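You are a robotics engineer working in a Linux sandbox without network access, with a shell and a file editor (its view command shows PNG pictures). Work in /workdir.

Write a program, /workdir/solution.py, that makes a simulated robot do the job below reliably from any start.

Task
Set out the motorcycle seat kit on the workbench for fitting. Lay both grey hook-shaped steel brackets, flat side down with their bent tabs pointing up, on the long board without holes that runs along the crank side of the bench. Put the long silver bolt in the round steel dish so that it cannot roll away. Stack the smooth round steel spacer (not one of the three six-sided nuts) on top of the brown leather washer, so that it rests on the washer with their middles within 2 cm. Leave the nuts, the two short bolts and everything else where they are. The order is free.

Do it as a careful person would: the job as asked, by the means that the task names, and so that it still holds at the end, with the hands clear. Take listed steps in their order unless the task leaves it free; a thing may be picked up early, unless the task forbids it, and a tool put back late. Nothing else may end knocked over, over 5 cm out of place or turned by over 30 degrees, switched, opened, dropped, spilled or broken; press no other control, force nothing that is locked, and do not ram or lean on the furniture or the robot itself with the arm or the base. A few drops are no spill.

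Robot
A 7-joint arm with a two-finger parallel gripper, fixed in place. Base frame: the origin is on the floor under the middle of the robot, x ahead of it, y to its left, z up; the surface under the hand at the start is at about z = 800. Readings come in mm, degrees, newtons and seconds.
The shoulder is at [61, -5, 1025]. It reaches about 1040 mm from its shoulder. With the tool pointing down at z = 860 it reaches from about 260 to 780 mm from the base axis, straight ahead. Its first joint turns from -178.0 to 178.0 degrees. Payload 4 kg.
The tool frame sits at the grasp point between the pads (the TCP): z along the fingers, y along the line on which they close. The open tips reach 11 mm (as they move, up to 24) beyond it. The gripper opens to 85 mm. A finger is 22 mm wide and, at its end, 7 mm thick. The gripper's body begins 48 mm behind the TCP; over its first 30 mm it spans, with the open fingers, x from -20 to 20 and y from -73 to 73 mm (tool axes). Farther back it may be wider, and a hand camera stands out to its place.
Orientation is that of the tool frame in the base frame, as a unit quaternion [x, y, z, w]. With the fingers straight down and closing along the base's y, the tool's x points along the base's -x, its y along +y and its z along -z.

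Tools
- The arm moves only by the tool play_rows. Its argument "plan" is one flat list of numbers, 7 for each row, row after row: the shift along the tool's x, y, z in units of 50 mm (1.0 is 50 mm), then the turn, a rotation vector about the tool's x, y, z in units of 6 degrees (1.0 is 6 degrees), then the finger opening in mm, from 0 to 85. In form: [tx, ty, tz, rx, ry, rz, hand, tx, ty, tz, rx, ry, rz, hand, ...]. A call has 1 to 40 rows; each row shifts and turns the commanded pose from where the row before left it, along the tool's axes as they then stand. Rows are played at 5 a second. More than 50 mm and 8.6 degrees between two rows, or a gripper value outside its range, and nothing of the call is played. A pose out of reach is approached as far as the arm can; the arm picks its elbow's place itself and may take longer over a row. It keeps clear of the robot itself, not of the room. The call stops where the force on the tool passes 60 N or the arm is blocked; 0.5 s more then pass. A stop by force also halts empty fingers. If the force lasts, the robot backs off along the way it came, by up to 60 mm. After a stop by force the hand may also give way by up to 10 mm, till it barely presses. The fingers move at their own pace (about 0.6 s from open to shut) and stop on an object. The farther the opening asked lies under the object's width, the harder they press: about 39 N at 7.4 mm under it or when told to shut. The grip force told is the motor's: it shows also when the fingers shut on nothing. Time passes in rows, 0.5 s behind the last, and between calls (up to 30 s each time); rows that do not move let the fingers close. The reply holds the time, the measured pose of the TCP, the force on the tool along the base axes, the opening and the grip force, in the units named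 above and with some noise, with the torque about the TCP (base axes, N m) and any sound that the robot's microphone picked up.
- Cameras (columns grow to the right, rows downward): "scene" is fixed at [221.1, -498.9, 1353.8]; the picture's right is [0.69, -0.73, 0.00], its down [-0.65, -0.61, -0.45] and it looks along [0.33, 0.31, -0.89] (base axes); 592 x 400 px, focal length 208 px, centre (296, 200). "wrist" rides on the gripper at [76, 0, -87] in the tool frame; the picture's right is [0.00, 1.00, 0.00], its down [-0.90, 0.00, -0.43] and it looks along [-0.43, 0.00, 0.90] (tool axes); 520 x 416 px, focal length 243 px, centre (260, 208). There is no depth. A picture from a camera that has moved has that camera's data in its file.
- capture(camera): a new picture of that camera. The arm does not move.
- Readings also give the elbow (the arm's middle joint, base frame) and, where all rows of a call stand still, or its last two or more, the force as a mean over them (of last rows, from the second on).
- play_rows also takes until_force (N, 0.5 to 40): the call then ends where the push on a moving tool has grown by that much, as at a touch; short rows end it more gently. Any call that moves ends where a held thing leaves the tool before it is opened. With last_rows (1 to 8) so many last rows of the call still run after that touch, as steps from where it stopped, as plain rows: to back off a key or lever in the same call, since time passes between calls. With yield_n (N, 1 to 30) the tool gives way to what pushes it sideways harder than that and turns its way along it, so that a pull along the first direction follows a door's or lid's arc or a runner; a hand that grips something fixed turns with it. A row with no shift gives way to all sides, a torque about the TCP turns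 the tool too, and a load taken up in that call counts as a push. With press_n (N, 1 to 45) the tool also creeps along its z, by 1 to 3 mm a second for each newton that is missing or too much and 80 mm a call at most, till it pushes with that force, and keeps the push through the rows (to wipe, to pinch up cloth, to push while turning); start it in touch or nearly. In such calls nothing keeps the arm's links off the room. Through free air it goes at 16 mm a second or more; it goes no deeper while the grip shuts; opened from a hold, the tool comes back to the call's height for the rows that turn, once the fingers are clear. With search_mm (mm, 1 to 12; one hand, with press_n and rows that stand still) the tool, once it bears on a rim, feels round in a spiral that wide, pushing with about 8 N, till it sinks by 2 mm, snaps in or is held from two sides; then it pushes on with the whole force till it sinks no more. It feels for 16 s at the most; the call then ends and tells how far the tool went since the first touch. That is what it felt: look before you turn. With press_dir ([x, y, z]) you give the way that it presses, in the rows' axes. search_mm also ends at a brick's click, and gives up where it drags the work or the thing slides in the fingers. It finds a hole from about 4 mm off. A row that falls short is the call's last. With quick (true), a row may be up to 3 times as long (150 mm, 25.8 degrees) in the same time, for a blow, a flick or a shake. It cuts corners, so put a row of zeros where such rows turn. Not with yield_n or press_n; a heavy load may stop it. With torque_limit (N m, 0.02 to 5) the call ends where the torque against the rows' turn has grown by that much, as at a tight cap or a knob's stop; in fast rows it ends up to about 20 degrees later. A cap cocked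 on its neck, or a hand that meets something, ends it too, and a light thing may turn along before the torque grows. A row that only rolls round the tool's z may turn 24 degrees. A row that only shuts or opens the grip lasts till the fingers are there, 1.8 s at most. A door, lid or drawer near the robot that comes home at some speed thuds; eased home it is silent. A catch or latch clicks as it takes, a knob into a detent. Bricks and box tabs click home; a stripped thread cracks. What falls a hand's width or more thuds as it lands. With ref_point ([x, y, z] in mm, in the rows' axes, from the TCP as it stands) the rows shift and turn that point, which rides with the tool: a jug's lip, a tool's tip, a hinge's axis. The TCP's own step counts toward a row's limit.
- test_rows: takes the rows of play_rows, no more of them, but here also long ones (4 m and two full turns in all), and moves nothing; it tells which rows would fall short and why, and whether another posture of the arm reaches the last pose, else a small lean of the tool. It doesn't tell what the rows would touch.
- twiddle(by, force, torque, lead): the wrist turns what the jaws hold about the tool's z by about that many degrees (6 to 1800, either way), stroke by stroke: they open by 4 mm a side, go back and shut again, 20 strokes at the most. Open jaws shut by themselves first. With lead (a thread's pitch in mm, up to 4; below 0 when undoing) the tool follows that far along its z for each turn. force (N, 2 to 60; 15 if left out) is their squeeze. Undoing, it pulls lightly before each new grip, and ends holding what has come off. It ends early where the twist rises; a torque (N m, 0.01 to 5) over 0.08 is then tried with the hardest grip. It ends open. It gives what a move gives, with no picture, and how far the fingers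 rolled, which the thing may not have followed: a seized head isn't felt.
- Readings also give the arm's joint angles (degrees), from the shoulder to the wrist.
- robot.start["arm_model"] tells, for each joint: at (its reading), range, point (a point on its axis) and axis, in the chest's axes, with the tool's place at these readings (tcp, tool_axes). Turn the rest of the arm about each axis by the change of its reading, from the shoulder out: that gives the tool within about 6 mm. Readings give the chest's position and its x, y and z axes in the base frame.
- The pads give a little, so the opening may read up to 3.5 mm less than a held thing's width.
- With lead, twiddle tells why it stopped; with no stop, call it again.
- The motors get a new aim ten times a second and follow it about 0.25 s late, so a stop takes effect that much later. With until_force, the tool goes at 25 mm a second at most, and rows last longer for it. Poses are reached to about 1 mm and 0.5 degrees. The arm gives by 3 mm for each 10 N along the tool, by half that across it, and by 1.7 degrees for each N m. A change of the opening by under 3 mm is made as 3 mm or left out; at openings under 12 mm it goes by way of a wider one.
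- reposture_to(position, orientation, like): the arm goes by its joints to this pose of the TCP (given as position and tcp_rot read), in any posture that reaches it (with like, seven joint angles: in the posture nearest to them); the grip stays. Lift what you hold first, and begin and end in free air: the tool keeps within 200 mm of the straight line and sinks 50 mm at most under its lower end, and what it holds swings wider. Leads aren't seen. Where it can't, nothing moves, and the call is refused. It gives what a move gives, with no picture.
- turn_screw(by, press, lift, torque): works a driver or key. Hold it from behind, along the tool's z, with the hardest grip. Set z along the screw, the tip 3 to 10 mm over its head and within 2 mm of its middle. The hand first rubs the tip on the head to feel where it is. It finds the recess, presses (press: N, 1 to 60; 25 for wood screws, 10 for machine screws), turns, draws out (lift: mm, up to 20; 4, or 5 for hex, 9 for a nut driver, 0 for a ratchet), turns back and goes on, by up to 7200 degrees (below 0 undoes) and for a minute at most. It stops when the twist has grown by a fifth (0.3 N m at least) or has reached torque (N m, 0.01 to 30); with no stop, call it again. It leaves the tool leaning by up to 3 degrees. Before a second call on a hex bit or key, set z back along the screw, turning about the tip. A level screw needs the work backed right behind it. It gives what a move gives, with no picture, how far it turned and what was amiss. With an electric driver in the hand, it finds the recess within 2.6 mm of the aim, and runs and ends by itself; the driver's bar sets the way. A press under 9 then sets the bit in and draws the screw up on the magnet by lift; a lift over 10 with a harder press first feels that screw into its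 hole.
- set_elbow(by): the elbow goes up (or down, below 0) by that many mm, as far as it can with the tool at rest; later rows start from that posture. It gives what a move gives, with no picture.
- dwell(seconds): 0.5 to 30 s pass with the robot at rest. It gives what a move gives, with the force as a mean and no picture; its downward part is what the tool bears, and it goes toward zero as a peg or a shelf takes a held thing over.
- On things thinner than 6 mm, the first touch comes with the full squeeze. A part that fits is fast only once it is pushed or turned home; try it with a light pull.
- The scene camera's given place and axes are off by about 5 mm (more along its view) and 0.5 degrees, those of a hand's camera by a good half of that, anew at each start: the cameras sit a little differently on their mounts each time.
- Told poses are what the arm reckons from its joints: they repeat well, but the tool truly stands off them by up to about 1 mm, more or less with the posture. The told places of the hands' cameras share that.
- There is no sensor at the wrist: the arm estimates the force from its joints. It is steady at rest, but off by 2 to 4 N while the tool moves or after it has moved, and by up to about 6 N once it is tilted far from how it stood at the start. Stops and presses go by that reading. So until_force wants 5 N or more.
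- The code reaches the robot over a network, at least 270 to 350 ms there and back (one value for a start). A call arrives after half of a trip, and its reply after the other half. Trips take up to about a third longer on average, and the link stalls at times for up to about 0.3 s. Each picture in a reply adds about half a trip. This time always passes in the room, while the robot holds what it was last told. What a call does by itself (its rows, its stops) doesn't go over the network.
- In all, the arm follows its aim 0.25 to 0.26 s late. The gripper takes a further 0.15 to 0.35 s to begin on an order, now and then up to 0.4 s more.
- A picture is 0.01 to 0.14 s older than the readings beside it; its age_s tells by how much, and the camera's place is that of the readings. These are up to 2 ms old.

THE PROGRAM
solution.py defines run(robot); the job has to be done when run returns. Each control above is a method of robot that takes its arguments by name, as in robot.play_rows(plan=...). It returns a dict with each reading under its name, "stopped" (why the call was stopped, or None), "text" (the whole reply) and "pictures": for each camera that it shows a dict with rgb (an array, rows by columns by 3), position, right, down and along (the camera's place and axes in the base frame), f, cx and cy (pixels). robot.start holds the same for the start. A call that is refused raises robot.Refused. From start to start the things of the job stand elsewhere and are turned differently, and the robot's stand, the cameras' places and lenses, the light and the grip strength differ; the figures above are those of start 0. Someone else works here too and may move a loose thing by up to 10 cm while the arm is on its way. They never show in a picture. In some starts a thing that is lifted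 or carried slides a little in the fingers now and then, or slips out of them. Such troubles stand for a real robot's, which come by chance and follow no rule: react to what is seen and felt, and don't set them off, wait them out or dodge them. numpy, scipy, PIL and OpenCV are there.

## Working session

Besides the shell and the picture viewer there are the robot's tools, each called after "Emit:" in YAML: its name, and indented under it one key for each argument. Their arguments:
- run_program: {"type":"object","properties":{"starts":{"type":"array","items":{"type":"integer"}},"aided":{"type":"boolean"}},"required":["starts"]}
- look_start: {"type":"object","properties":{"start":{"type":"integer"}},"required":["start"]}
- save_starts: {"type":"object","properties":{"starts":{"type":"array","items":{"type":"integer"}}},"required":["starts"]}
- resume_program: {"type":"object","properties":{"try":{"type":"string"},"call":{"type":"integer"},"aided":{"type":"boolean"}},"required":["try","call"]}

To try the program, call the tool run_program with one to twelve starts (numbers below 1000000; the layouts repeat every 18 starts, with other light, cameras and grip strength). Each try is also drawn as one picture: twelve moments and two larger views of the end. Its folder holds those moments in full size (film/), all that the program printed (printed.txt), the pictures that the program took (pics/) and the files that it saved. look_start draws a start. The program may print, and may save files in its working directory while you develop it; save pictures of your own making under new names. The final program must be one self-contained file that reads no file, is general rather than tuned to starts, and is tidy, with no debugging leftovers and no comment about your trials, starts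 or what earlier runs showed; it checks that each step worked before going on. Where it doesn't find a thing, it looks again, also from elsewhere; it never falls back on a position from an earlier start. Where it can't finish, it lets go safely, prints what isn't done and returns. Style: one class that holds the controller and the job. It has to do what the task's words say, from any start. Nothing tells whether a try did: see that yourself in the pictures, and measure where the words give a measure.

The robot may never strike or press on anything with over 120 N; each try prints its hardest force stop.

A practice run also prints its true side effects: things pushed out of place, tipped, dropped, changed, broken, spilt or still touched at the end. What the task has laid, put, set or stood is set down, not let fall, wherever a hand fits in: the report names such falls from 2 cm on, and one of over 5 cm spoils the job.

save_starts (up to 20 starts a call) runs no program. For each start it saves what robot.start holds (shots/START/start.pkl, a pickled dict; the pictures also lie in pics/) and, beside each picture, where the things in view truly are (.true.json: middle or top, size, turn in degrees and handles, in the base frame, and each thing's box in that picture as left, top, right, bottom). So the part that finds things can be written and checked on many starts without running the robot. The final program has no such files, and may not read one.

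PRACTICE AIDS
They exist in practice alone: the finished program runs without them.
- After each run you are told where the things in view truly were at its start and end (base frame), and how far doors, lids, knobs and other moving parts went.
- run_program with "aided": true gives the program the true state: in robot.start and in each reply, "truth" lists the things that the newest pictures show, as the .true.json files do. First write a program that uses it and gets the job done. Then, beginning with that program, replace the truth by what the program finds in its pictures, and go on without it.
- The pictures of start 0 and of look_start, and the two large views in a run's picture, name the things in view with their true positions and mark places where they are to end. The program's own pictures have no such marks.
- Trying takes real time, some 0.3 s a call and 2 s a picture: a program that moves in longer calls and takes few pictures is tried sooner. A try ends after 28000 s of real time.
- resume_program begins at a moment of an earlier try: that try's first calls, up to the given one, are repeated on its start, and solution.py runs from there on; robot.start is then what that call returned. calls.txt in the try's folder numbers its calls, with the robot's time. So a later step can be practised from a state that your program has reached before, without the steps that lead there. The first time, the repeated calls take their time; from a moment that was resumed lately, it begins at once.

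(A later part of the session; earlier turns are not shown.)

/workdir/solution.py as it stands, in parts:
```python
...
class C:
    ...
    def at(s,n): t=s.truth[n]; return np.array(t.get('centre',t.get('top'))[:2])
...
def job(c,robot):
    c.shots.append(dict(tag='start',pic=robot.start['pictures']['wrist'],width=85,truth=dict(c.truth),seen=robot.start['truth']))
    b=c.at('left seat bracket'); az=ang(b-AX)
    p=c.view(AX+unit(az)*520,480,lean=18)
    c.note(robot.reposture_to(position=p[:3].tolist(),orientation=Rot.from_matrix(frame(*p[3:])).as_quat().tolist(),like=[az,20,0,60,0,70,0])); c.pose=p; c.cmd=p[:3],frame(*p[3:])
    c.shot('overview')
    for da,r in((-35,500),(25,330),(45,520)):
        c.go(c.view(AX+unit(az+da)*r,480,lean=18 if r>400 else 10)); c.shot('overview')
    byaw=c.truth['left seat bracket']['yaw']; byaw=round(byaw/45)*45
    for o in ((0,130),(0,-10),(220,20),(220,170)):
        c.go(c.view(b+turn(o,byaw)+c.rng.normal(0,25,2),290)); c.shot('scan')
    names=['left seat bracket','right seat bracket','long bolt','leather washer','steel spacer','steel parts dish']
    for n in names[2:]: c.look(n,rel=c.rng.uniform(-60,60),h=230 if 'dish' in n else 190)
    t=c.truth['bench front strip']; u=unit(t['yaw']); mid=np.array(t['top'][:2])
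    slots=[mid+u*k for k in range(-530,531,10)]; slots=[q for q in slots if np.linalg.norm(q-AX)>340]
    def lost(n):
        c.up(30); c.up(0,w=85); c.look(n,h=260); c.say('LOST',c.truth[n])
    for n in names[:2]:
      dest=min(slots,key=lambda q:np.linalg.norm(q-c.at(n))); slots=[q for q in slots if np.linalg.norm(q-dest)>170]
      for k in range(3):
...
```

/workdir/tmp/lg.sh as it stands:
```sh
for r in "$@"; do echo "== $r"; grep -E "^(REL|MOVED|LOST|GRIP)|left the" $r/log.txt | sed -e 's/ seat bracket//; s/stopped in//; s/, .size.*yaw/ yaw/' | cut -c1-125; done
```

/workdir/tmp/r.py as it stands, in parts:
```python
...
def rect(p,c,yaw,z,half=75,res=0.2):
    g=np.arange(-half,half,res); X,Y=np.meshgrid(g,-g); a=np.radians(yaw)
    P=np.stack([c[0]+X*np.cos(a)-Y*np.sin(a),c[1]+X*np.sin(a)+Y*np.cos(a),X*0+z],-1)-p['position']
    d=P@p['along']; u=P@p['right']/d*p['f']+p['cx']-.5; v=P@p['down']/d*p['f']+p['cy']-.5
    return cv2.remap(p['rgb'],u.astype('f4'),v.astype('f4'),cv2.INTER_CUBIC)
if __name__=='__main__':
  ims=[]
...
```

```bash
cd /workdir; sh tmp/lg.sh runs/007_start{16,13} | grep -v -E "bolt|spacer"; sh tmp/lg.sh runs/007_start{17,8,10,11} | grep -E "REL (left|right)|LOST|MOVED"; grep -h -B3 "left the" runs/007*/log.txt | cut -c1-210
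```

```text
== runs/007_start16
GRIP left 25.3
REL left [-35.  28.] -8.0 -67 0 [845.0, 877.0] 25.3 True
REL left [-34.  28.] -9.0 -68 0 [851.0, 883.0] 25.3 True
GRIP right 26.0
REL right [26. 27.] -8.0 30 0 [845.0, 877.0] 26.0 True
go [376.2 115.2 876.  -85.5   0.    0. ] 25 err [-0.3 -0.3  0.4]  row 25: the held thing left the tool; the w 0.0 16.3 [0.5, 
LOST {'name': 'right', 'centre': [412.0, 79.0, 816.0] yaw': -49.0, 'tilt': 0, 'foot_top_z': [800.0, 832.0]}
GRIP right 26.0
REL right [-27. -27.] -9.0 -150 0 [845.0, 877.0] 26.0 True
REL right [-26. -27.] -8.0 -150 0 [851.0, 884.0] 26.0 True
== runs/007_start13
GRIP left 25.2
REL left [-34.  28.] -9.0 -68 0 [844.0, 877.0] 25.2 True
go [329.4 195.9 877.3 -23.7   0.    0. ] 16 err [260.6 -63.5  -5.8]  row 6: the held thing left the tool; the  w 0.0 23.0 [-1
LOST {'name': 'left', 'centre': [616.0, 140.0, 816.0] yaw': -92.0, 'tilt': 0, 'foot_top_z': [800.0, 832.0]}
GRIP left 25.7
REL left [-33.  28.] -9.0 -67 0 [845.0, 877.0] 25.7 True
REL left [-33.  28.] -10.0 -67 0 [851.0, 883.0] 25.7 True
GRIP right 26.0
REL right [-27. -27.] -9.0 -150 0 [845.0, 876.0] 26.0 True
REL right [-26. -28.] -9.0 -150 0 [852.0, 884.0] 26.0 True
REL left [-35.  28.] -10.0 -68 0 [845.0, 878.0] 25.1 True
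REL left [-35.  28.] -10.0 -68 0 [853.0, 885.0] 25.1 True
REL right [27. 26.] -9.0 30 0 [845.0, 877.0] 26.1 True
REL right [28. 26.] -11.0 30 4 [845.0, 887.0] 26.1 True
REL left [-33.  28.] -10.0 -67 0 [845.0, 877.0] 25.6 True
REL left [-33.  28.] -9.0 -67 0 [852.0, 884.0] 25.6 True
REL right [-26. -26.] -11.0 -150 0 [845.0, 877.0] 26.0 True
REL right [-27. -27.] -10.0 -150 0 [852.0, 884.0] 26.0 True
REL left [-34.  28.] -10.0 -67 0 [845.0, 877.0] 25.2 True
REL left [-34.  27.] -10.0 -67 0 [852.0, 884.0] 25.2 True
REL right [-27. -27.] -10.0 -150 0 [844.0, 876.0] 26.0 True
REL right [-26. -27.] -10.0 -150 0 [851.0, 883.0] 26.0 True
REL left [-34.  28.] -9.0 -68 0 [845.0, 877.0] 25.6 True
REL left [-34.  28.] -9.0 -68 0 [853.0, 886.0] 25.6 True
REL right [26. 26.] -8.0 30 0 [844.0, 876.0] 26.0 True
REL right [27. 27.] -9.0 30 0 [851.0, 883.0] 26.0 True
GRIP left seat bracket 25.2
go [700.4  46.9 870.3 -23.7   0.    0. ] 4 err [ 0.3 -0.1 -0.9] None w 25.2 30.0 [-0.7, 1.2, -0.6] [1.7, 54.6, -6.3, 52.5, 5.4, 73.2, -30.8] 
REL left seat bracket [-34.  28.] -9.0 -68 0 [844.0, 877.0] 25.2 True
go [329.4 195.9 877.3 -23.7   0.    0. ] 16 err [260.6 -63.5  -5.8] stopped in row 6: the held thing left the tool; the  w 0.0 23.0 [-1.9, 0.8, 0.7] [10.4, 41.3, -6.4, 79.8, 5.0, 59.1, -41.6] 
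--
GRIP right seat bracket 26.0
go [ 477.6 -429.8  869.   248.3    0.     0. ] 4 err [-1.3 -0.3  0.1] None w 26.0 19.3 [-0.8, -0.3, -3.0] [-45.8, 47.9, 0.7, 66.2, -0.7, 66.0, -65.2] 
REL right seat bracket [26. 27.] -8.0 30 0 [845.0, 877.0] 26.0 True
go [376.2 115.2 876.  -85.5   0.    0. ] 25 err [-0.3 -0.3  0.4] stopped in row 25: the held thing left the tool; the w 0.0 16.3 [0.5, -0.1, 0.1] [13.2, 18.6, -8.3, 121.0, 4.2, 40.6, -109.9] 
```

```bash
cd /workdir; cat > tmp/data.py <<'E'
import pickle,glob,numpy as np,cv2
def load(pat='runs/00[567]_*'):
    out=[]
    for r in sorted(glob.glob(pat)):
        try: sh=pickle.load(open(r+'/shots.pkl','rb'))
        except Exception: continue
        for i,s in enumerate(sh): s['run']=r[5:]; s['i']=i; out.append(s)
    return out
def rect(p,c,yaw,z,half=75,res=0.2):
    g=np.arange(-half,half,res); X,Y=np.meshgrid(g,-g); a=np.radians(yaw)
    P=np.stack([c[0]+X*np.cos(a)-Y*np.sin(a),c[1]+X*np.sin(a)+Y*np.cos(a),X*0+z],-1)-p['position']
    d=P@p['along']; u=P@p['right']/d*p['f']+p['cx']-.5; v=P@p['down']/d*p['f']+p['cy']-.5
    return cv2.remap(p['rgb'],u.astype('f4'),v.astype('f4'),cv2.INTER_CUBIC)
def sheet(ims,n,name='tmp/m.png'):
    ims=list(ims)
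    while len(ims)%n: ims.append(ims[0]*0)
    cv2.imwrite(name,np.vstack([np.hstack(ims[i:i+n]) for i in range(0,len(ims),n)])[:,:,::-1])
E
python3 - <<'E'
import sys; sys.path.insert(0,'/workdir/tmp')
from data import *
S=load(); runs=sorted({s['run'] for s in S}); runs=[r for r in runs if r not in('006_start13','006_start16','006_start17')]
rows=[]
for tag,n,z,k in(('steel spacer','steel spacer',811,0),('leather washer','leather washer',805,0),('steel spacer','steel spacer',816,-1),('long bolt','lock nut',809,0),('scan','steel spacer',811,0),('scan','leather washer',805,0)):
    for r in runs:
        c=[s for s in S if s['run']==r and s['tag']==tag and any(t['name']==n for t in s['seen'])]
        if tag=='scan': c.sort(key=lambda s:np.linalg.norm(s['pic']['position']-s['truth'][n]['centre']))
        if not c: rows.append(np.zeros((120,120,3),'u1')); continue
        s=c[k]; im=rect(s['pic'],s['truth'][n]['centre'],0,z,24,.4); cv2.putText(im,r[9:],(0,10),0,.4,(255,255,255)); rows.append(im)
sheet(rows,len(runs))
E
```

```text
(no output)
```

View /workdir/tmp/m.png

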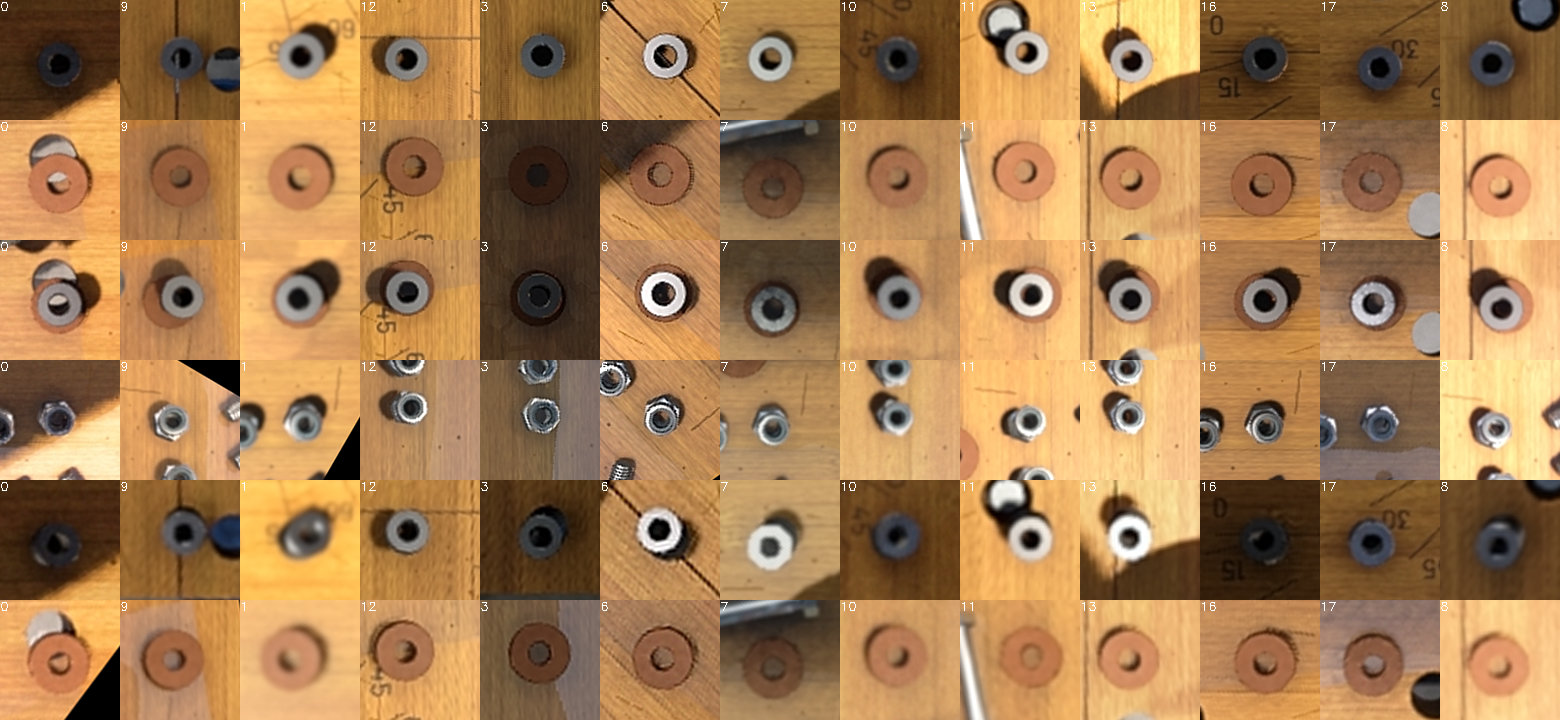

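```bash
cd /workdir; cp solution.py tmp/aided.py; python3 - <<'E'
import sys; sys.path.insert(0,'/workdir/tmp')
from data import *
S=load()
# anything moved before being handled?
for r in sorted({s['run'] for s in S}):
    first={}
    for s in [s for s in S if s['run']==r]:
        if s['tag'].startswith('held'): first[s['tag'][5:]]=None
        for t in s['seen']:
            if 'centre' not in t or t['name'] in('lock nut','short bolt','bench dog'): continue
            f=first.setdefault(t['name'],t['centre'])
            if f is not None and np.linalg.norm(np.subtract(f,t['centre']))>6: print(r,s['tag'],t['name'],f,t['centre']); first[t['name']]=t['centre']
# finger masks
ims=[]
for lo,hi in((80,90),(22,29),(5,19)):
    A=np.array([s['pic']['rgb'].max(-1) for s in S if lo<s['width']<hi]); m=np.percentile(A,25 if lo>50 else 35,axis=0).astype('u1')
    im=cv2.cvtColor(m,cv2.COLOR_GRAY2RGB)
    for k in range(0,520,40):
        im[::3,k]=(255,0,0); cv2.putText(im,str(k),(k,190),0,.35,(255,0,0))
        if k<416: im[k,::3]=(255,0,0); cv2.putText(im,str(k),(0,k),0,.35,(255,0,0))
    ims.append(im[170:])
sheet(ims,3)
E
```

```text
005_start9 steel spacer leather washer [887.0, 157.0, 803.0] [878.0, 157.0, 803.0]
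```

View /workdir/tmp/m.png

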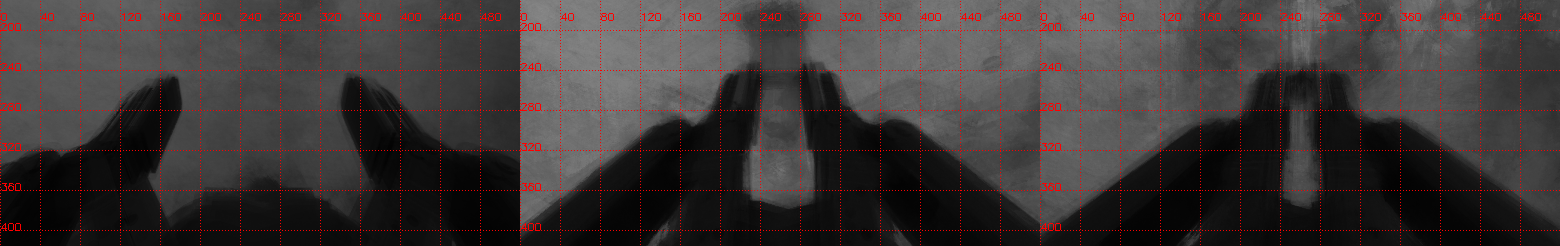

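```bash
cd /workdir; cat > tmp/vis.py <<'E'
import numpy as np, cv2
from types import SimpleNamespace as NS
from scipy.interpolate import CubicSpline
from scipy.ndimage import map_coordinates, maximum_filter
from scipy.optimize import minimize
TOP=800.
def unit(a): a=np.radians(a); return np.stack([np.cos(a),np.sin(a)],-1)
def bearing(v): v=np.asarray(v); return np.degrees(np.arctan2(v[...,1],v[...,0]))
def turned(P,a): c,s=unit(a); return np.asarray(P,float)@np.array([[c,s],[-s,c]])
def ring(*radii,n=32): return np.vstack([r*unit(np.arange(n)*360/n) for r in radii])
OPEN=[(0,305),(75,300),(115,250),(140,236),(188,236),(190,285),(165,345),(260,345),(260,416),(0,416)]
SHUT=[(0,380),(135,275),(175,275),(190,224),(260,224),(260,416),(0,416)]
def clear_mask(width):
    m=np.ones((416,520),'u1'); cv2.fillPoly(m,[np.array(OPEN if width>75 else SHUT)],0); m&=m[:,::-1]; m[:2]=0; m[:,:2]=0; m[:,-2:]=0
    return m
def hook(spine,widths):
    spine=np.array(spine,float); k=np.arange(len(spine)); t=np.linspace(0,k[-1],36)
    c=CubicSpline(k,spine); mid=c(t); a=bearing(c(t,1)); half=np.interp(t,k,widths)/2
    cap=a[0]+np.linspace(110,250,9)
    base=np.vstack([mid,mid,np.tile(mid[0],(9,1))]); n=unit(np.r_[a+90,a-90,cap]); h=np.r_[half,half,[half[0]-.8]*9][:,None]
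    eye=ring(1,n=8)
    return NS(z=804,edge=np.vstack([base+n*h,mid[0]+4.3*eye]),normal=bearing(np.vstack([n,eye])),inner=base+n*(h-4),outer=base+n*(h+5),colour='steel',step=6,sym=360,res=2.)
def round_(z,radii,inner,outer,colour,res,n=32):
    e=ring(*radii,n=n); return NS(z=z,edge=e,normal=bearing(e),inner=ring(*inner,n=n),outer=ring(*outer,n=n),colour=colour,step=360,sym=360,res=res)
def bolt():
    x=np.arange(-42,49,3.); pair=lambda x,y:np.vstack([np.c_[x,x*0+y],np.c_[x,x*0-y]])
    tip=np.c_[[50,50,50,-50,-50,-50],[-2,0,2,-4,0,4]]; head=pair(np.array([-48.5,-46.5]),6.9)
    return NS(z=805.5,edge=np.vstack([pair(x,4),head,tip,tip]),normal=np.r_[[90]*(2*len(x)+4),[0]*12],
        inner=np.vstack([pair(x,1.8),pair(np.array([-48.,-46]),4.5)]),outer=np.vstack([pair(x,8),pair(np.array([-57.,-55,55,57]),2),pair(np.array([-57.,-55,55,57]),.5)]),colour='steel',step=4,sym=360,res=1.)
T={'left seat bracket':hook([(-41.5,14.2),(-34.7,1.5),(-27.8,-11.1),(-19,-22.3),(-6.4,-29.0),(8,-28.6),(19.9,-20.6),(27.8,-8.8),(33.5,4.4),(39.3,17.6)],[25,25,25,26,27,26.5,25.5,25.5,25.5,25.5]),
'right seat bracket':hook([(39.2,32),(41,16.8),(42.8,1.5),(41.9,-13.8),(33.7,-26.7),(20.2,-34.2),(5,-34.4),(-9,-28),(-22.5,-20.6),(-36,-13.5)],[28,28.5,28,27.3,25.5,25,26,26,26,26]),
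'long bolt':bolt(),
'steel parts dish':round_(842,[74.5],[45,66],[84],'steel',2.,90),
'steel spacer':round_(811,[9,4.3],[6,7.3],[12,13.5],'steel',1.),
'leather washer':round_(805,[12,4.5],[6.5,8.2,10],[14.5,16],'red',1.)}
def top_view(pic,mask,lo,hi,z,res):
    X,Y=np.meshgrid(np.arange(lo[0],hi[0],res),np.arange(lo[1],hi[1],res))
    P=np.stack([X,Y,np.full_like(X,z)],-1)-pic['position']; d=np.maximum(P@pic['along'],1)
    u=(P@pic['right']/d*pic['f']+pic['cx']-.5).astype('f4'); v=(P@pic['down']/d*pic['f']+pic['cy']-.5).astype('f4')
    rgb=pic['rgb'].astype('f4'); px=(pic['position'][2]-z)/pic['f']
    if res>1.3*px: rgb=cv2.GaussianBlur(rgb,(0,0),.4*res/px)
    rgb=cv2.remap(rgb,u,v,cv2.INTER_LINEAR,borderMode=cv2.BORDER_REPLICATE)
    ok=(cv2.remap(mask,u,v,cv2.INTER_NEAREST)>0)&(np.hypot(P[...,0],P[...,1])<-1.2*P[...,2])
    return NS(rgb=rgb,ok=ok,lo=np.array(lo,float),res=res,px=px)
def features(v):
    sg=.8*max(1,v.px/v.res)
    r,g,b=cv2.GaussianBlur(v.rgb,(0,0),.7*sg).transpose(2,0,1); m=(r+g+b)/3+8
    yellow=(r-b)/m; red=(r-2*g+b)/m; lum=np.log(m)
    xx=yy=xy=0
    for ch,k in((lum,1),(yellow,1),(red,2.5)):
        gy,gx=np.gradient(cv2.GaussianBlur(ch,(0,0),.5*sg)*k*sg/.8); xx=xx+gx*gx; yy=yy+gy*gy; xy=xy+gx*gy
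    w=v.ok/(xx+yy+.07**2)
    v.cos,v.sin=(xx-yy)*w,2*xy*w
    v.steel=(np.clip(1.3-abs(yellow)/.4,0,1)-.5)*v.ok
    v.red=np.clip(np.minimum(red+.0,yellow-.35),-.2,.4)*2.5*v.ok
    v.lum=lum; v.yellow=yellow
    return v
def terms(t,yaw):
    a=np.radians(2*(t.normal+yaw)); e=turned(t.edge,yaw)
    w=np.r_[np.full(len(t.inner),1/len(t.inner)),np.full(len(t.outer),-1/len(t.outer))]
    return [('cos',e,np.cos(a)/len(a)),('sin',e,np.sin(a)/len(a)),(t.colour,turned(np.vstack([t.inner,t.outer]),yaw),w)]
def sample(v,name,P):
    q=(P-v.lo)/v.res; return map_coordinates(getattr(v,name),[q[:,1],q[:,0]],order=1)
def parts(v,t,pose): 
    s=[sample(v,n,P+pose[:2])@w for n,P,w in terms(t,pose[2])]; return s[0]+s[1],s[2]
def search(v,t,n=4):
    R=int(np.linalg.norm(t.outer,axis=1).max()/v.res)+2; best=None
    for yaw in np.arange(0,t.sym,t.step):
        s=0
        for name,P,w in terms(t,yaw):
            k=np.zeros((2*R+1,)*2,'f4'); q=np.round(P/v.res).astype(int)+R; np.add.at(k,(q[:,1],q[:,0]),w)
            s=s+cv2.filter2D(getattr(v,name).astype('f4'),-1,k,borderType=cv2.BORDER_CONSTANT)
        if best is None: best,arg=s,np.zeros_like(s)
        else: arg[s>best]=yaw; best=np.maximum(best,s)
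    ys,xs=np.nonzero((best==maximum_filter(best,R))&(best>.2)); o=np.argsort(-best[ys,xs])[:n]
    return [np.r_[v.lo+v.res*np.array([xs[i],ys[i]]),arg[ys[i],xs[i]]] for i in o]
def refine(v,t,pose):
    r=minimize(lambda p:-sum(parts(v,t,p)),pose,method='Nelder-Mead',options=dict(initial_simplex=pose+np.vstack([np.zeros(3),np.diag([1,1,2.])]),xatol=.1,fatol=.002))
    return r.x
def footprint(pic,z=TOP):
    h=pic['position'][2]-z; c=pic['position'][:2]; return c-1.2*h,c+1.2*h
def detect(pic,width,t,n=4):
    m=clear_mask(width); lo,hi=footprint(pic); v=top_view(pic,m,lo,hi,t.z,8.)
    ys,xs=np.nonzero(v.ok); lo,hi=lo+8*np.array([xs.min(),ys.min()])-8,lo+8*np.array([xs.max(),ys.max()])+8
    v=features(top_view(pic,m,lo,hi,t.z,max(t.res,.7*v.px)))
    out=[]
    for p in search(v,t,n):
        R=np.linalg.norm(t.outer,axis=1).max()+12
        f=features(top_view(pic,m,p[:2]-R,p[:2]+R,t.z,.7*v.px)); p=refine(f,t,p); out.append((p,parts(f,t,p),f))
    return sorted(out,key=lambda o:-sum(o[1]))
E
cat > tmp/ev.py <<'E'
import sys,time,pickle; sys.path.insert(0,'/workdir/tmp')
from data import *; from vis import *
from multiprocessing import Pool
cv2.setNumThreads(1)
S=load(sys.argv[2] if len(sys.argv)>2 else 'runs/00[567]_*')
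def cls(s):
    h=s['pic']['position'][2]-800; return 'high' if h>400 else 'mid' if h>250 else 'near'
def one(a):
    i,n=a; s=S[i]; t=T[n]; tr=s['truth'].get(n); res=[]
    if tr is None: return []
    c=np.array(tr['centre'][:2]); p=s['pic']
    v=top_view(p,clear_mask(s['width']),c-100,c+100,t.z,2.); v.okf=v.ok.astype('f4'); yaw=tr['yaw']+(-90 if n=='long bolt' else 0)
    vis=sample(v,'okf',turned(t.edge,yaw)+c).mean() if any(q['name']==n for q in s['seen']) else 0
    plain=abs(tr['foot_top_z'][0]-800)<3.5
    hit=False
    for pose,(e,col),f in detect(p,s['width'],t):
        ok=np.linalg.norm(pose[:2]-c)<9; hit|=ok
        if not plain and np.linalg.norm(pose[:2]-c)<60: continue
        res.append(dict(i=i,n=n,cls=cls(s),ok=ok,e=e,c=col,pose=pose,vis=vis,err=pose[:2]-c,dyaw=(pose[2]-yaw+180)%360-180))
    if not hit and vis>.9 and plain: res.append(dict(i=i,n=n,cls=cls(s),ok=True,e=0,c=0,pose=np.r_[c,yaw],vis=vis,err=np.zeros(2),dyaw=0))
    return res
if __name__=='__main__':
  for n in [k for k in T if any(a in k for a in sys.argv[1].split(','))]:
    idx=[i for i,s in enumerate(S) if not s['tag'].startswith(('held','over ','hover','start')) and (s['tag'] in('overview','scan','final') or n in s['tag'] or (n[:4] in('stee','leat') and n!='steel parts dish'))]
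    if n=='long bolt': idx=[i for i in idx if S[i]['tag']!='overview']
    t0=time.time()
    with Pool(2) as P: R=sum(P.map(one,[(i,n) for i in idx]),[])
    pickle.dump(R,open('tmp/ev_%s.pkl'%n.replace(' ','_'),'wb'))
    print(n,'%.2f s/pic'%((time.time()-t0)*2/len(idx)))
    for c in('high','mid','near'):
        tp=[r for r in R if r['cls']==c and r['ok'] and r['vis']>.9]; fp=[r for r in R if r['cls']==c and not r['ok']]
        if not tp: continue
        f=lambda r:'%.2f+%.2f'%(r['e'],r['c']); tp.sort(key=lambda r:r['e']+r['c']); fp.sort(key=lambda r:-r['e']-r['c'])
        print(' ',c,len(tp),'true low',[f(r) for r in tp[:4]],'med',f(tp[len(tp)//2]),'false',[f(r) for r in fp[:4]],'err',np.abs([r['err'] for r in tp]).max().round(1),np.percentile(np.abs([r['dyaw'] for r in tp]),[50,100]).round(1) if T[n].step<360 else '')
E
OMP_NUM_THREADS=1 OPENBLAS_NUM_THREADS=1 python3 tmp/ev.py spacer,washer,dish,bracket,bolt
```

```text
left seat bracket 1.21 s/pic
  high 46 true low ['0.00+0.00', '0.00+0.00', '0.00+0.00', '0.00+0.00'] med 0.82+0.84 false ['0.81+1.00', '0.77+0.98', '0.78+0.95', '0.77+0.96'] err 7.3 [0.6 2.4]
  mid 36 true low ['0.80+0.66', '0.81+0.66', '0.82+0.67', '0.79+0.70'] med 0.81+0.93 false ['0.75+1.00', '0.74+1.00', '0.72+0.95', '0.74+0.94'] err 6.8 [0.6 2.1]
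  near 33 true low ['0.77+0.64', '0.63+0.84', '0.78+0.81', '0.79+0.81'] med 0.79+0.99 false ['0.62+0.93', '0.55+0.82', '0.60+0.72', '0.60+0.70'] err 5.9 [0.9 2.6]
right seat bracket 1.11 s/pic
  high 38 true low ['0.77+0.72', '0.80+0.71', '0.86+0.67', '0.86+0.67'] med 0.91+0.91 false ['0.73+0.86', '0.68+0.89', '0.66+0.90', '0.72+0.83'] err 6.5 [1.4 3.4]
  mid 39 true low ['0.72+0.87', '0.82+0.79', '0.78+0.87', '0.79+0.87'] med 0.86+0.98 false ['0.63+0.98', '0.68+0.91', '0.64+0.94', '0.62+0.95'] err 5.9 [1.4 2.8]
  near 34 true low ['0.77+0.89', '0.90+0.82', '0.73+1.00', '0.88+0.90'] med 0.88+0.95 false ['0.43+0.48', '0.44+0.44', '0.40+0.45', '0.36+0.48'] err 5.1 [1.5 2.8]
long bolt 3.72 s/pic
  mid 38 true low ['0.68+0.52', '0.70+0.52', '0.75+0.57', '0.74+0.58'] med 0.71+0.89 false ['0.69+0.51', '0.71+0.45', '0.59+0.49', '0.50+0.52'] err 7.0 [  1.2 180. ]
  near 31 true low ['0.72+0.74', '0.75+0.71', '0.77+0.70', '0.73+0.76'] med 0.71+0.94 false ['0.47+0.42', '0.27+0.58', '0.27+0.58', '0.27+0.58'] err 6.3 [  0.7 179.7]
steel parts dish 0.07 s/pic
  high 11 true low ['0.71+0.58', '0.78+0.86', '0.78+0.86', '0.82+0.83'] med 0.83+0.82 false ['0.45+0.51', '0.45+0.51', '0.41+0.51', '0.43+0.48'] err 6.7 
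  mid 21 true low ['0.58+0.69', '0.58+0.70', '0.60+0.68', '0.60+0.68'] med 0.93+0.84 false ['0.35+0.59', '0.15+0.55', '0.22+0.45', '0.22+0.44'] err 6.5 
  near 10 true low ['0.78+0.53', '0.69+0.66', '0.72+0.66', '0.58+0.95'] med 0.70+0.97 false ['0.19+0.35', '0.18+0.36', '0.14+0.37', '0.18+0.33'] err 4.4 
steel spacer 0.08 s/pic
  high 36 true low ['0.00+0.00', '0.00+0.00', '0.00+0.00', '0.00+0.00'] med 0.77+0.97 false ['0.85+0.95', '0.84+0.97', '0.85+0.96', '0.84+0.94'] err 7.4 
  mid 38 true low ['0.00+0.00', '0.79+0.38', '0.81+0.37', '0.54+0.82'] med 0.89+0.86 false ['0.76+0.91', '0.69+0.99', '0.71+0.96', '0.68+0.98'] err 7.6 
  near 69 true low ['0.00+0.00', '0.84+0.44', '0.82+0.56', '0.70+0.85'] med 0.95+0.83 false ['0.65+0.95', '0.67+0.94', '0.59+0.98', '0.58+0.94'] err 7.6 
leather washer 0.09 s/pic
  high 29 true low ['0.00+0.00', '0.00+0.00', '0.00+0.00', '0.00+0.00'] med 0.53+0.49 false ['0.54+1.15', '0.50+1.17', '0.53+1.12', '0.53+1.12'] err 7.4 
  mid 43 true low ['0.00+0.00', '0.00+0.00', '0.00+0.00', '0.00+0.00'] med 0.75+0.44 false ['0.25+1.03', '0.23+0.98', '0.64+0.53', '0.63+0.44'] err 5.9 
  near 69 true low ['0.00+0.00', '0.00+0.00', '0.00+0.00', '0.00+0.00'] med 0.73+0.47 false ['0.34+0.79', '0.32+0.81', '0.26+0.84', '0.58+0.51'] err 6.0 
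```

```bash
cd /workdir; cat > tmp/cal.py <<'E'
import sys; sys.path.insert(0,'/workdir/tmp')
from data import *; from vis import *
from scipy.optimize import least_squares
from scipy.spatial.transform import Rotation as Rot
import itertools
def axes(p): return np.array([p['right'],p['down'],p['along']]).T
def corrected(p,m):
    A=axes(p); B=A@Rot.from_rotvec(m[3:],degrees=True).as_matrix()
    return dict(p,position=p['position']+A@m[:3],right=B[:,0],down=B[:,1],along=B[:,2])
def ties(a,b):
    mid=(a['position']+b['position'])/2; h=mid[2]-TOP; res=h/a['f']; M=clear_mask(85)
    V=[top_view(p,M,mid[:2]-h,mid[:2]+h,TOP,res) for p in(a,b)]; G=[]; ok=True
    for v in V:
        l=np.log(v.rgb.mean(-1)+8); d=cv2.GaussianBlur(l,(0,0),1)-cv2.GaussianBlur(l,(0,0),5)
        G.append((128+120*np.tanh(d*5)).astype('u1')); r,g,bb=cv2.GaussianBlur(v.rgb,(0,0),4).transpose(2,0,1); ok=ok&v.ok&((r-bb)>.5*g)
    ok=cv2.erode(ok.astype('u1'),np.ones((15,15)))
    p=cv2.goodFeaturesToTrack(G[0],150,.03,10,mask=ok,blockSize=7)
    if p is None: return np.zeros((0,2)),np.zeros((0,2))
    q,s1,_=cv2.calcOpticalFlowPyrLK(G[0],G[1],p,None,winSize=(21,21),maxLevel=2)
    back,s2,_=cv2.calcOpticalFlowPyrLK(G[1],G[0],q,None,winSize=(21,21),maxLevel=2)
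    k=(s1&s2).ravel().astype(bool)&(np.linalg.norm(back-p,axis=2).ravel()<.4)
    return V[0].lo+res*p[k,0],V[0].lo+res*q[k,0]
def moved(p,P,m):
    c=corrected(p,m); d=(np.c_[P,np.full(len(P),TOP)]-p['position'])@axes(p)@axes(c).T
    return c['position'][:2]+d[:,:2]*((TOP-c['position'][2])/d[:,2:])
def calibrate(pics):
    L=[(a,b,*ties(a,b)) for a,b in itertools.combinations(pics,2) if np.linalg.norm(a['position']-b['position'])<300]
    def f(m): return np.concatenate([(moved(a,P,m)-moved(b,Q,m)).ravel() for a,b,P,Q in L]+[m/[4,4,4,.4,.4,.4]])
    m=np.zeros(6)
    for sc in(4,.7): m=least_squares(f,m,loss='cauchy',f_scale=sc).x
    r=f(m); return m,len(r)//2,np.median(abs(r))
if __name__=='__main__':
  S=load()
  for run in sorted({s['run'] for s in S}):
    X=[s for s in S if s['run']==run]
    out=run+' '
    for sel in ([s for s in X[:9] if s['tag']=='scan'],[s for s in X[:14] if s['tag'] not in('start','overview')]):
      m,n,med=calibrate([s['pic'] for s in sel]); E=[];E0=[]
      for s in X:
        if s['tag'] in('steel spacer','leather washer') and s['truth'][s['tag']]['foot_top_z'][0]<803 and s['i']<len(X)-4:
            c=np.array(s['truth'][s['tag']]['centre'][:2])
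            for e,p in((E0,s['pic']),(E,corrected(s['pic'],m))):
                t=T[s['tag']]; f=features(top_view(p,clear_mask(85),c-25,c+25,t.z,.6)); q=refine(f,t,search(f,t,1)[0]); e.append(np.linalg.norm(q[:2]-c))
      out+=f'{m.round(1)} n{n} {med:.2f} raw {max(E0):.1f} cal {max(E):.1f} | '
    print(out)
E
python3 tmp/cal.py
```

```text
005_start0 [-0.4  1.6 -0.1 -0.1 -0.1  0.2] n255 0.18 raw 2.3 cal 1.5 | [-0.8  0.2 -0.5 -0.1 -0.1  0.1] n1215 0.22 raw 2.3 cal 1.3 | 
005_start9 [ 1.  -1.4 -6.8 -0.3  0.1  0.2] n80 0.23 raw 1.2 cal 1.4 | [-0.3  0.1 -5.6 -0.4  0.1  0. ] n602 0.23 raw 1.2 cal 1.2 | 
006_start1 [-0.5 -4.   8.5 -0.1  0.   0. ] n176 0.27 raw 1.6 cal 1.1 | [-1.1 -3.5  8.6 -0.   0.  -0. ] n647 0.25 raw 1.6 cal 1.5 | 
006_start12 [ 1.3 -3.5 -3.9  0.1  0.2  0. ] n290 0.11 raw 5.7 cal 1.3 | [ 1.8 -3.7 -4.   0.   0.2  0.1] n1717 0.12 raw 5.7 cal 0.8 | 
006_start13 [ 0.4 -2.5 -2.8  0.2  0.1 -0.1] n291 0.20 raw 3.6 cal 0.4 | [ 0.1 -1.5 -2.5  0.2  0.1 -0.2] n1169 0.18 raw 3.6 cal 1.0 | 
006_start16 [ 0.8 -1.7  5.2 -0.3  0.1 -0.2] n324 0.14 raw 2.4 cal 2.1 | [ 1.8 -0.7  5.9 -0.3  0.  -0.1] n1407 0.19 raw 2.4 cal 1.9 | 
006_start17 [-2.7  0.6 -0.5  0.1 -0.3  0.1] n308 0.14 raw 3.7 cal 0.9 | [-2.8  0.2 -0.4  0.  -0.2  0.1] n1196 0.20 raw 3.7 cal 0.8 | 
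006_start3 [ 1.6 -0.5  1.4 -0.1  0.   0.2] n230 0.23 raw 2.1 cal 0.8 | [ 1.8 -0.9  1.6 -0.1  0.   0.3] n993 0.21 raw 2.1 cal 0.7 | 
006_start6 [ 1.2 -4.7  5.  -0.1  0.2  0. ] n236 0.21 raw 2.6 cal 1.2 | [ 1.1 -3.8  5.5 -0.1  0.2  0. ] n1271 0.20 raw 2.6 cal 0.7 | 
006_start7 [-3.7 -0.6  2.1  0.3  0.1  0.1] n227 0.16 raw 4.6 cal 1.6 | [-4.4 -0.6  2.2  0.3  0.2  0. ] n1381 0.18 raw 4.6 cal 1.1 | 
007_start10 [-1.6 -1.5 -2.  -0.2  0.6  0.1] n337 0.24 raw 1.6 cal 1.1 | [-1.6 -1.4 -2.  -0.2  0.6  0.1] n1473 0.23 raw 1.6 cal 1.1 | 
007_start11 [ 0.3  3.7  0.3 -0.  -0.2  0. ] n66 0.17 raw 4.2 cal 1.3 | [ 1.4  4.1  0.7 -0.  -0.1  0.1] n491 0.22 raw 4.2 cal 0.5 | 
007_start13 [ 0.1 -2.6 -3.1  0.2  0.1 -0.1] n292 0.21 raw 3.7 cal 0.9 | [ 0.  -1.6 -2.5  0.2  0.  -0.2] n1166 0.18 raw 3.7 cal 1.1 | 
007_start16 [ 0.9 -1.4  5.3 -0.2  0.1 -0.2] n318 0.15 raw 2.1 cal 1.7 | [ 1.7 -0.6  5.9 -0.3  0.  -0.1] n1350 0.18 raw 2.1 cal 1.8 | 
007_start17 [-2.3  0.5 -0.5  0.1 -0.3  0.1] n297 0.15 raw 3.8 cal 1.1 | [-2.7  0.1 -0.5  0.  -0.2  0.1] n1214 0.19 raw 3.8 cal 0.7 | 
007_start8 [-3.4  0.6 -0.3  0.4 -0.   0.2] n264 0.13 raw 3.6 cal 0.8 | [-3.4  1.7  0.4  0.4  0.   0.2] n959 0.17 raw 3.6 cal 0.9 | 
```

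```bash
cd /workdir; cat > tmp/show.py <<'E'
import sys; sys.path.insert(0,'/workdir/tmp')
from data import *; from vis import T
S=load(); ims=[]
for n in sys.argv[1:]:
  R=pickle.load(open('tmp/ev_%s.pkl'%n.replace(' ','_'),'rb'))
  for c in('near','mid'):
    tp=sorted([r for r in R if r['cls']==c and r['ok'] and r['vis']>.9],key=lambda r:r['e']+r['c'])[:14]
    fp=sorted([r for r in R if r['cls']==c and not r['ok']],key=lambda r:-r['e']-r['c'])[:14]
    for r in tp+fp:
        im=rect(S[r['i']]['pic'],r['pose'],0,T[n].z,22,.4); cv2.putText(im,'%.2f %.2f'%(r['e'],r['c']),(0,10),0,.4,(0,255,0) if r['ok'] else (255,0,255)); cv2.putText(im,str(r['i']),(0,106),0,.4,(255,255,255)); ims.append(im)
sheet(ims,14)
E
python3 tmp/show.py "steel spacer" "leather washer"
```

```text
(no output)
```

View /workdir/tmp/m.png

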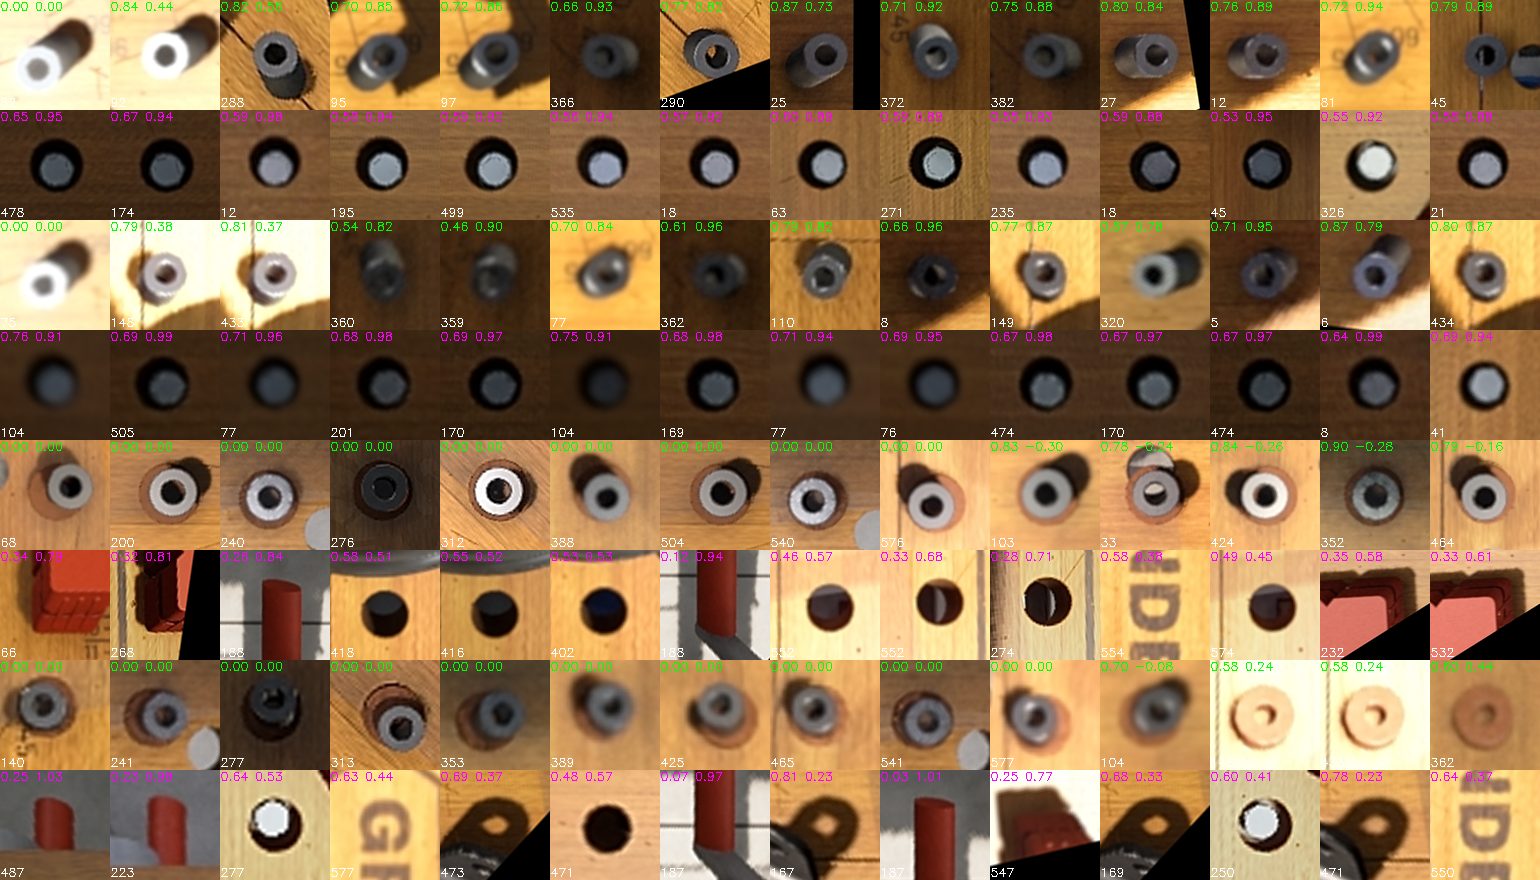

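```bash
cd /workdir; cat > tmp/rf.py <<'E'
import sys,pickle; sys.path.insert(0,'/workdir/tmp')
from data import *; from vis import *
from multiprocessing import Pool
cv2.setNumThreads(1)
S=load(sys.argv[1] if len(sys.argv)>1 else 'runs/00[567]_*')
U=unit(np.arange(24)*15.); A2=np.radians(np.arange(24)*30.)
def feats(v,c,n):
    ro,ri=(9,4.3) if 'spacer' in n else (12,4.5)
    at=lambda name,r:sample(v,name,c+r*U)
    edge=lambda r:at('cos',r)*np.cos(A2)+at('sin',r)*np.sin(A2)
    a,b,mid=ri+1.6,ro-1.6,(ri+ro)/2; o=ro+3
    col='steel' if 'spacer' in n else 'red'
    r,g,bb=v.rgb.transpose(2,0,1); v.hue=((g-bb)/np.maximum(r-bb,5)).astype('f4')
    L=at('lum',mid)
    return dict(eo=edge(ro).mean(),ei=edge(ri).mean(),col=np.percentile(at(col,mid),25),con=np.median(at(col,mid)-at(col,o)),con25=np.percentile(at(col,mid)-at(col,o),25),
      core=np.median(L)-np.median(at('lum',2.2)),corecol=np.median(at(col,mid))-np.median(at(col,2)),rad=np.median(abs(at('lum',a)-at('lum',b))),rough=np.mean(abs(L-np.roll(L,2))),
      lum=np.median(L-at('lum',o)),hue=np.median(at('hue',mid)),yel=np.median(at('yellow',mid)),off=np.hypot(*(c-v.cam[:2]))/(v.cam[2]-800))
def one(a):
    i,n=a; s=S[i]; tr=s['truth'].get(n); out=[]
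    if tr is None: return out
    c=np.array(tr['centre'][:2]); sp=s['truth']['steel spacer']
    for pose,(e,col),f in detect(s['pic'],s['width'],T[n],10):
        ok=np.linalg.norm(pose[:2]-c)<9
        if sp['foot_top_z'][0]>803 and np.linalg.norm(pose[:2]-sp['centre'][:2])<15 and (n=='leather washer' or sp['foot_top_z'][0]>808): continue
        f.okf=f.ok.astype('f4')
        if sample(f,'okf',pose[:2]+T[n].outer).mean()<.9: continue
        f.cam=s['pic']['position']; out.append(dict(feats(f,pose[:2],n),ok=ok,i=i,pose=pose,h=f.cam[2]-800,e=e,c=col))
    return out
if __name__=='__main__':
  for n in('steel spacer','leather washer'):
    idx=[i for i,s in enumerate(S) if not s['tag'].startswith(('held','over ','hover','start','overview'))]
    with Pool(2) as P: R=sum(P.map(one,[(i,n) for i in idx]),[])
    pickle.dump(R,open('tmp/rf_%s.pkl'%n[:5],'wb'))
    for nm,sel in(('nadir',lambda r:r['h']<250 and r['off']<.45),('rest',lambda r:not(r['h']<250 and r['off']<.45))):
      tp=[r for r in R if r['ok'] and sel(r)]; fp=[r for r in R if not r['ok'] and sel(r) and r['e']+r['c']>.7]
      print(n,nm,len(tp),len(fp))
      for k in list(tp[0])[:12]: print('  %8s'%k,np.percentile([r[k] for r in tp],[0,5,50,95,100]).round(2),np.percentile([r[k] for r in fp],[0,5,50,95,100]).round(2))
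E
OMP_NUM_THREADS=1 OPENBLAS_NUM_THREADS=1 python3 tmp/rf.py
```

```text
steel spacer nadir 47 438
        eo [0.81 0.84 0.9  0.96 0.97] [-0.13  0.    0.34  0.87  0.94]
        ei [0.75 0.79 0.94 0.97 0.97] [-0.11  0.02  0.59  0.88  0.94]
       col [0.21 0.3  0.5  0.5  0.5 ] [-0.5  -0.5   0.36  0.5   0.5 ]
       con [0.75 0.83 1.   1.   1.  ] [0.   0.   0.67 1.   1.  ]
     con25 [0.71 0.8  1.   1.   1.  ] [-0.04  0.    0.12  0.91  1.  ]
      core [0.55 1.31 1.86 2.46 2.5 ] [-1.61 -0.81  0.2   1.04  3.17]
   corecol [-0.25 -0.17  0.    1.    1.  ] [-1.   -0.43  0.    1.    1.  ]
       rad [0.   0.01 0.02 0.06 0.09] [0.   0.01 0.09 0.62 1.4 ]
     rough [0.02 0.02 0.03 0.05 0.12] [0.01 0.02 0.19 0.43 0.65]
       lum [-0.16 -0.1   0.08  0.58  0.78] [-1.96 -0.68 -0.05  0.17  0.72]
       hue [-2.26 -2.16 -0.01  0.59  1.28] [-3.2  -1.37  0.38  0.58  0.85]
       yel [-0.22 -0.19  0.01  0.08  0.1 ] [-0.23 -0.13  0.1   0.33  0.79]
steel spacer rest 79 995
        eo [0.56 0.66 0.86 0.92 0.95] [0.01 0.18 0.63 0.89 0.96]
        ei [0.31 0.6  0.89 0.97 0.97] [-0.2   0.01  0.41  0.81  0.93]
       col [0.2  0.36 0.5  0.5  0.5 ] [-0.5  -0.5   0.15  0.5   0.5 ]
       con [0.07 0.35 1.   1.   1.  ] [0.   0.   0.66 1.   1.  ]
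     con25 [0.   0.28 0.97 1.   1.  ] [-0.16  0.    0.27  0.97  1.  ]
      core [0.3  0.51 1.03 2.04 2.47] [-2.15 -0.9  -0.1   0.93  1.66]
   corecol [-0.11 -0.03  0.02  0.68  0.8 ] [-1.   -0.73  0.    0.91  1.  ]
       rad [0.   0.01 0.03 0.09 0.13] [0.01 0.01 0.11 0.79 1.25]
     rough [0.   0.   0.03 0.12 0.24] [0.01 0.02 0.19 0.42 0.72]
       lum [-0.52 -0.33  0.19  0.72  0.86] [-2.24 -1.27 -0.21  0.32  1.37]
       hue [-3.55 -2.9  -0.32  0.51  0.97] [-2.44 -1.06  0.41  0.57  0.97]
       yel [-0.22 -0.15  0.    0.11  0.13] [-0.27 -0.11  0.17  0.64  1.05]
leather washer nadir 39 19
        eo [0.72 0.73 0.81 0.85 0.87] [0.24 0.25 0.3  0.56 0.73]
        ei [0.65 0.67 0.75 0.84 0.85] [0.05 0.12 0.39 0.72 0.88]
       col [0.32 0.36 0.45 0.63 0.78] [-0.5  -0.5  -0.32  0.28  0.37]
       con [0.37 0.4  0.47 0.58 0.6 ] [-0.09 -0.01  0.34  0.97  1.06]
     con25 [0.33 0.34 0.42 0.53 0.54] [-0.32 -0.2  -0.06  0.29  0.3 ]
      core [-0.14 -0.04  0.02  0.28  0.51] [-1.53 -1.19  0.44  1.54  2.1 ]
   corecol [0.25 0.3  0.36 0.67 1.24] [-0.83 -0.35  0.22  0.84  0.91]
       rad [0.01 0.01 0.02 0.05 0.08] [0.05 0.06 0.93 1.57 1.65]
     rough [0.01 0.01 0.02 0.07 0.09] [0.04 0.04 0.38 0.48 0.51]
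       lum [-0.38 -0.22 -0.18 -0.12 -0.11] [-1.57 -1.43 -0.72 -0.07 -0.07]
       hue [0.3  0.33 0.37 0.39 0.39] [0.17 0.23 0.4  0.59 0.61]
       yel [0.59 0.67 0.74 0.84 0.86] [0.09 0.21 0.59 0.86 0.89]
leather washer rest 42 306
        eo [0.6  0.71 0.82 0.86 0.92] [0.   0.12 0.34 0.72 0.89]
        ei [0.48 0.54 0.69 0.82 0.83] [-0.09 -0.    0.32  0.66  0.9 ]
       col [-0.23  0.22  0.45  0.54  0.71] [-0.5  -0.5   0.49  1.    1.  ]
       con [0.26 0.33 0.52 0.68 0.71] [-0.15  0.01  0.41  0.79  1.5 ]
     con25 [0.18 0.28 0.44 0.58 0.61] [-0.45 -0.12  0.    0.33  0.91]
      core [-0.15 -0.06  0.15  0.48  1.01] [-2.3  -1.34 -0.    0.99  2.27]
   corecol [-0.15 -0.06  0.3   0.74  0.82] [-1.18 -0.58  0.    0.67  1.25]
       rad [0.01 0.01 0.02 0.1  0.16] [0.   0.01 0.13 1.   2.11]
     rough [0.01 0.01 0.02 0.06 0.06] [0.   0.01 0.19 0.41 0.55]
       lum [-0.28 -0.27 -0.17 -0.1   0.12] [-1.89 -1.36 -0.29 -0.    0.06]
       hue [0.32 0.34 0.38 0.43 0.6 ] [0.08 0.13 0.23 0.52 0.78]
       yel [0.4  0.57 0.76 0.86 0.88] [0.14 0.38 0.86 1.46 1.59]
```

```bash
cd /workdir; cat > tmp/rq.py <<'E'
import pickle,numpy as np
Q={'steel':lambda r:min(r['eo'],r['ei'])+.4*r['con25']+.3*np.clip(r['core'],-1,1)-1.5*(r['rad']+r['rough']),
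'leath':lambda r:min(r['eo'],r['ei'])+2.5*np.clip(r['con25'],-.3,.3)-1.5*(r['rad']+r['rough'])-max(0,-.5-r['lum'])-3*max(0,.27-r['hue'])}
for n,q in Q.items():
    R=pickle.load(open(f'/workdir/tmp/rf_{n}.pkl','rb'))
    for nm,sel in(('nadir',lambda r:r['h']<250 and r['off']<.45),('rest',lambda r:not(r['h']<250 and r['off']<.45))):
        tp=sorted((round(float(q(r)),2),r['i']) for r in R if r['ok'] and sel(r)); fp=sorted(((round(float(q(r)),2),r['i']) for r in R if not r['ok'] and sel(r)),reverse=True)
        print(n,nm,'true',tp[:5],tp[len(tp)//2],'false',fp[:6])
E
python3 tmp/rq.py
```

```text
steel nadir true [(1.28, 276), (1.33, 365), (1.33, 383), (1.34, 352), (1.36, 45)] (1.51, 499) false [(0.68, 516), (0.68, 212), (0.67, 540), (0.67, 240), (0.67, 238), (0.65, 538)]
steel rest true [(0.31, 359), (0.47, 360), (0.61, 81), (0.66, 77), (0.72, 82)] (1.4, 498) false [(0.79, 541), (0.78, 541), (0.75, 511), (0.75, 207), (0.72, 511), (0.72, 241)]
leath nadir true [(1.24, 324), (1.26, 350), (1.27, 323), (1.33, 288), (1.33, 538)] (1.44, 128) false [(0.6, 214), (0.37, 518), (0.34, 289), (0.31, 66), (0.26, 98), (0.26, 31)]
leath rest true [(0.92, 433), (0.95, 148), (1.09, 207), (1.09, 319), (1.09, 511)] (1.37, 471) false [(1.18, 577), (1.08, 550), (1.0, 149), (0.98, 434), (0.98, 277), (0.95, 577)]
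```

```bash
cd /workdir; python3 - <<'E'
import sys; sys.path.insert(0,'/workdir/tmp')
from data import *; from vis import *
S=load(); ims=[]
runs=[r for r in sorted({s['run'] for s in S}) if r not in('006_start13','006_start16','006_start17')][:12]
for run in runs:
    W=N=0
    for s in [s for s in S if s['run']==run and s['tag'] in('start','overview','scan')]:
        v=top_view(s['pic'],clear_mask(85),(-300,-1000),(1200,800),800,5.)
        r,g,b=v.rgb.transpose(2,0,1); m=(r+g+b)/3+8
        wood=((r-b)/m>.45)&(g-b>.3*(r-b))&(g-b<.9*(r-b))
        W=W+(wood&v.ok); N=N+v.ok.astype(int)
    im=np.where(N>0,60+195*W/np.maximum(N,1),0).astype('u1'); im=cv2.cvtColor(im[::-1],cv2.COLOR_GRAY2RGB); cv2.putText(im,run,(0,12),0,.4,(255,255,0)); ims.append(im)
sheet(ims,4)
E
```

```text
(no output)
```

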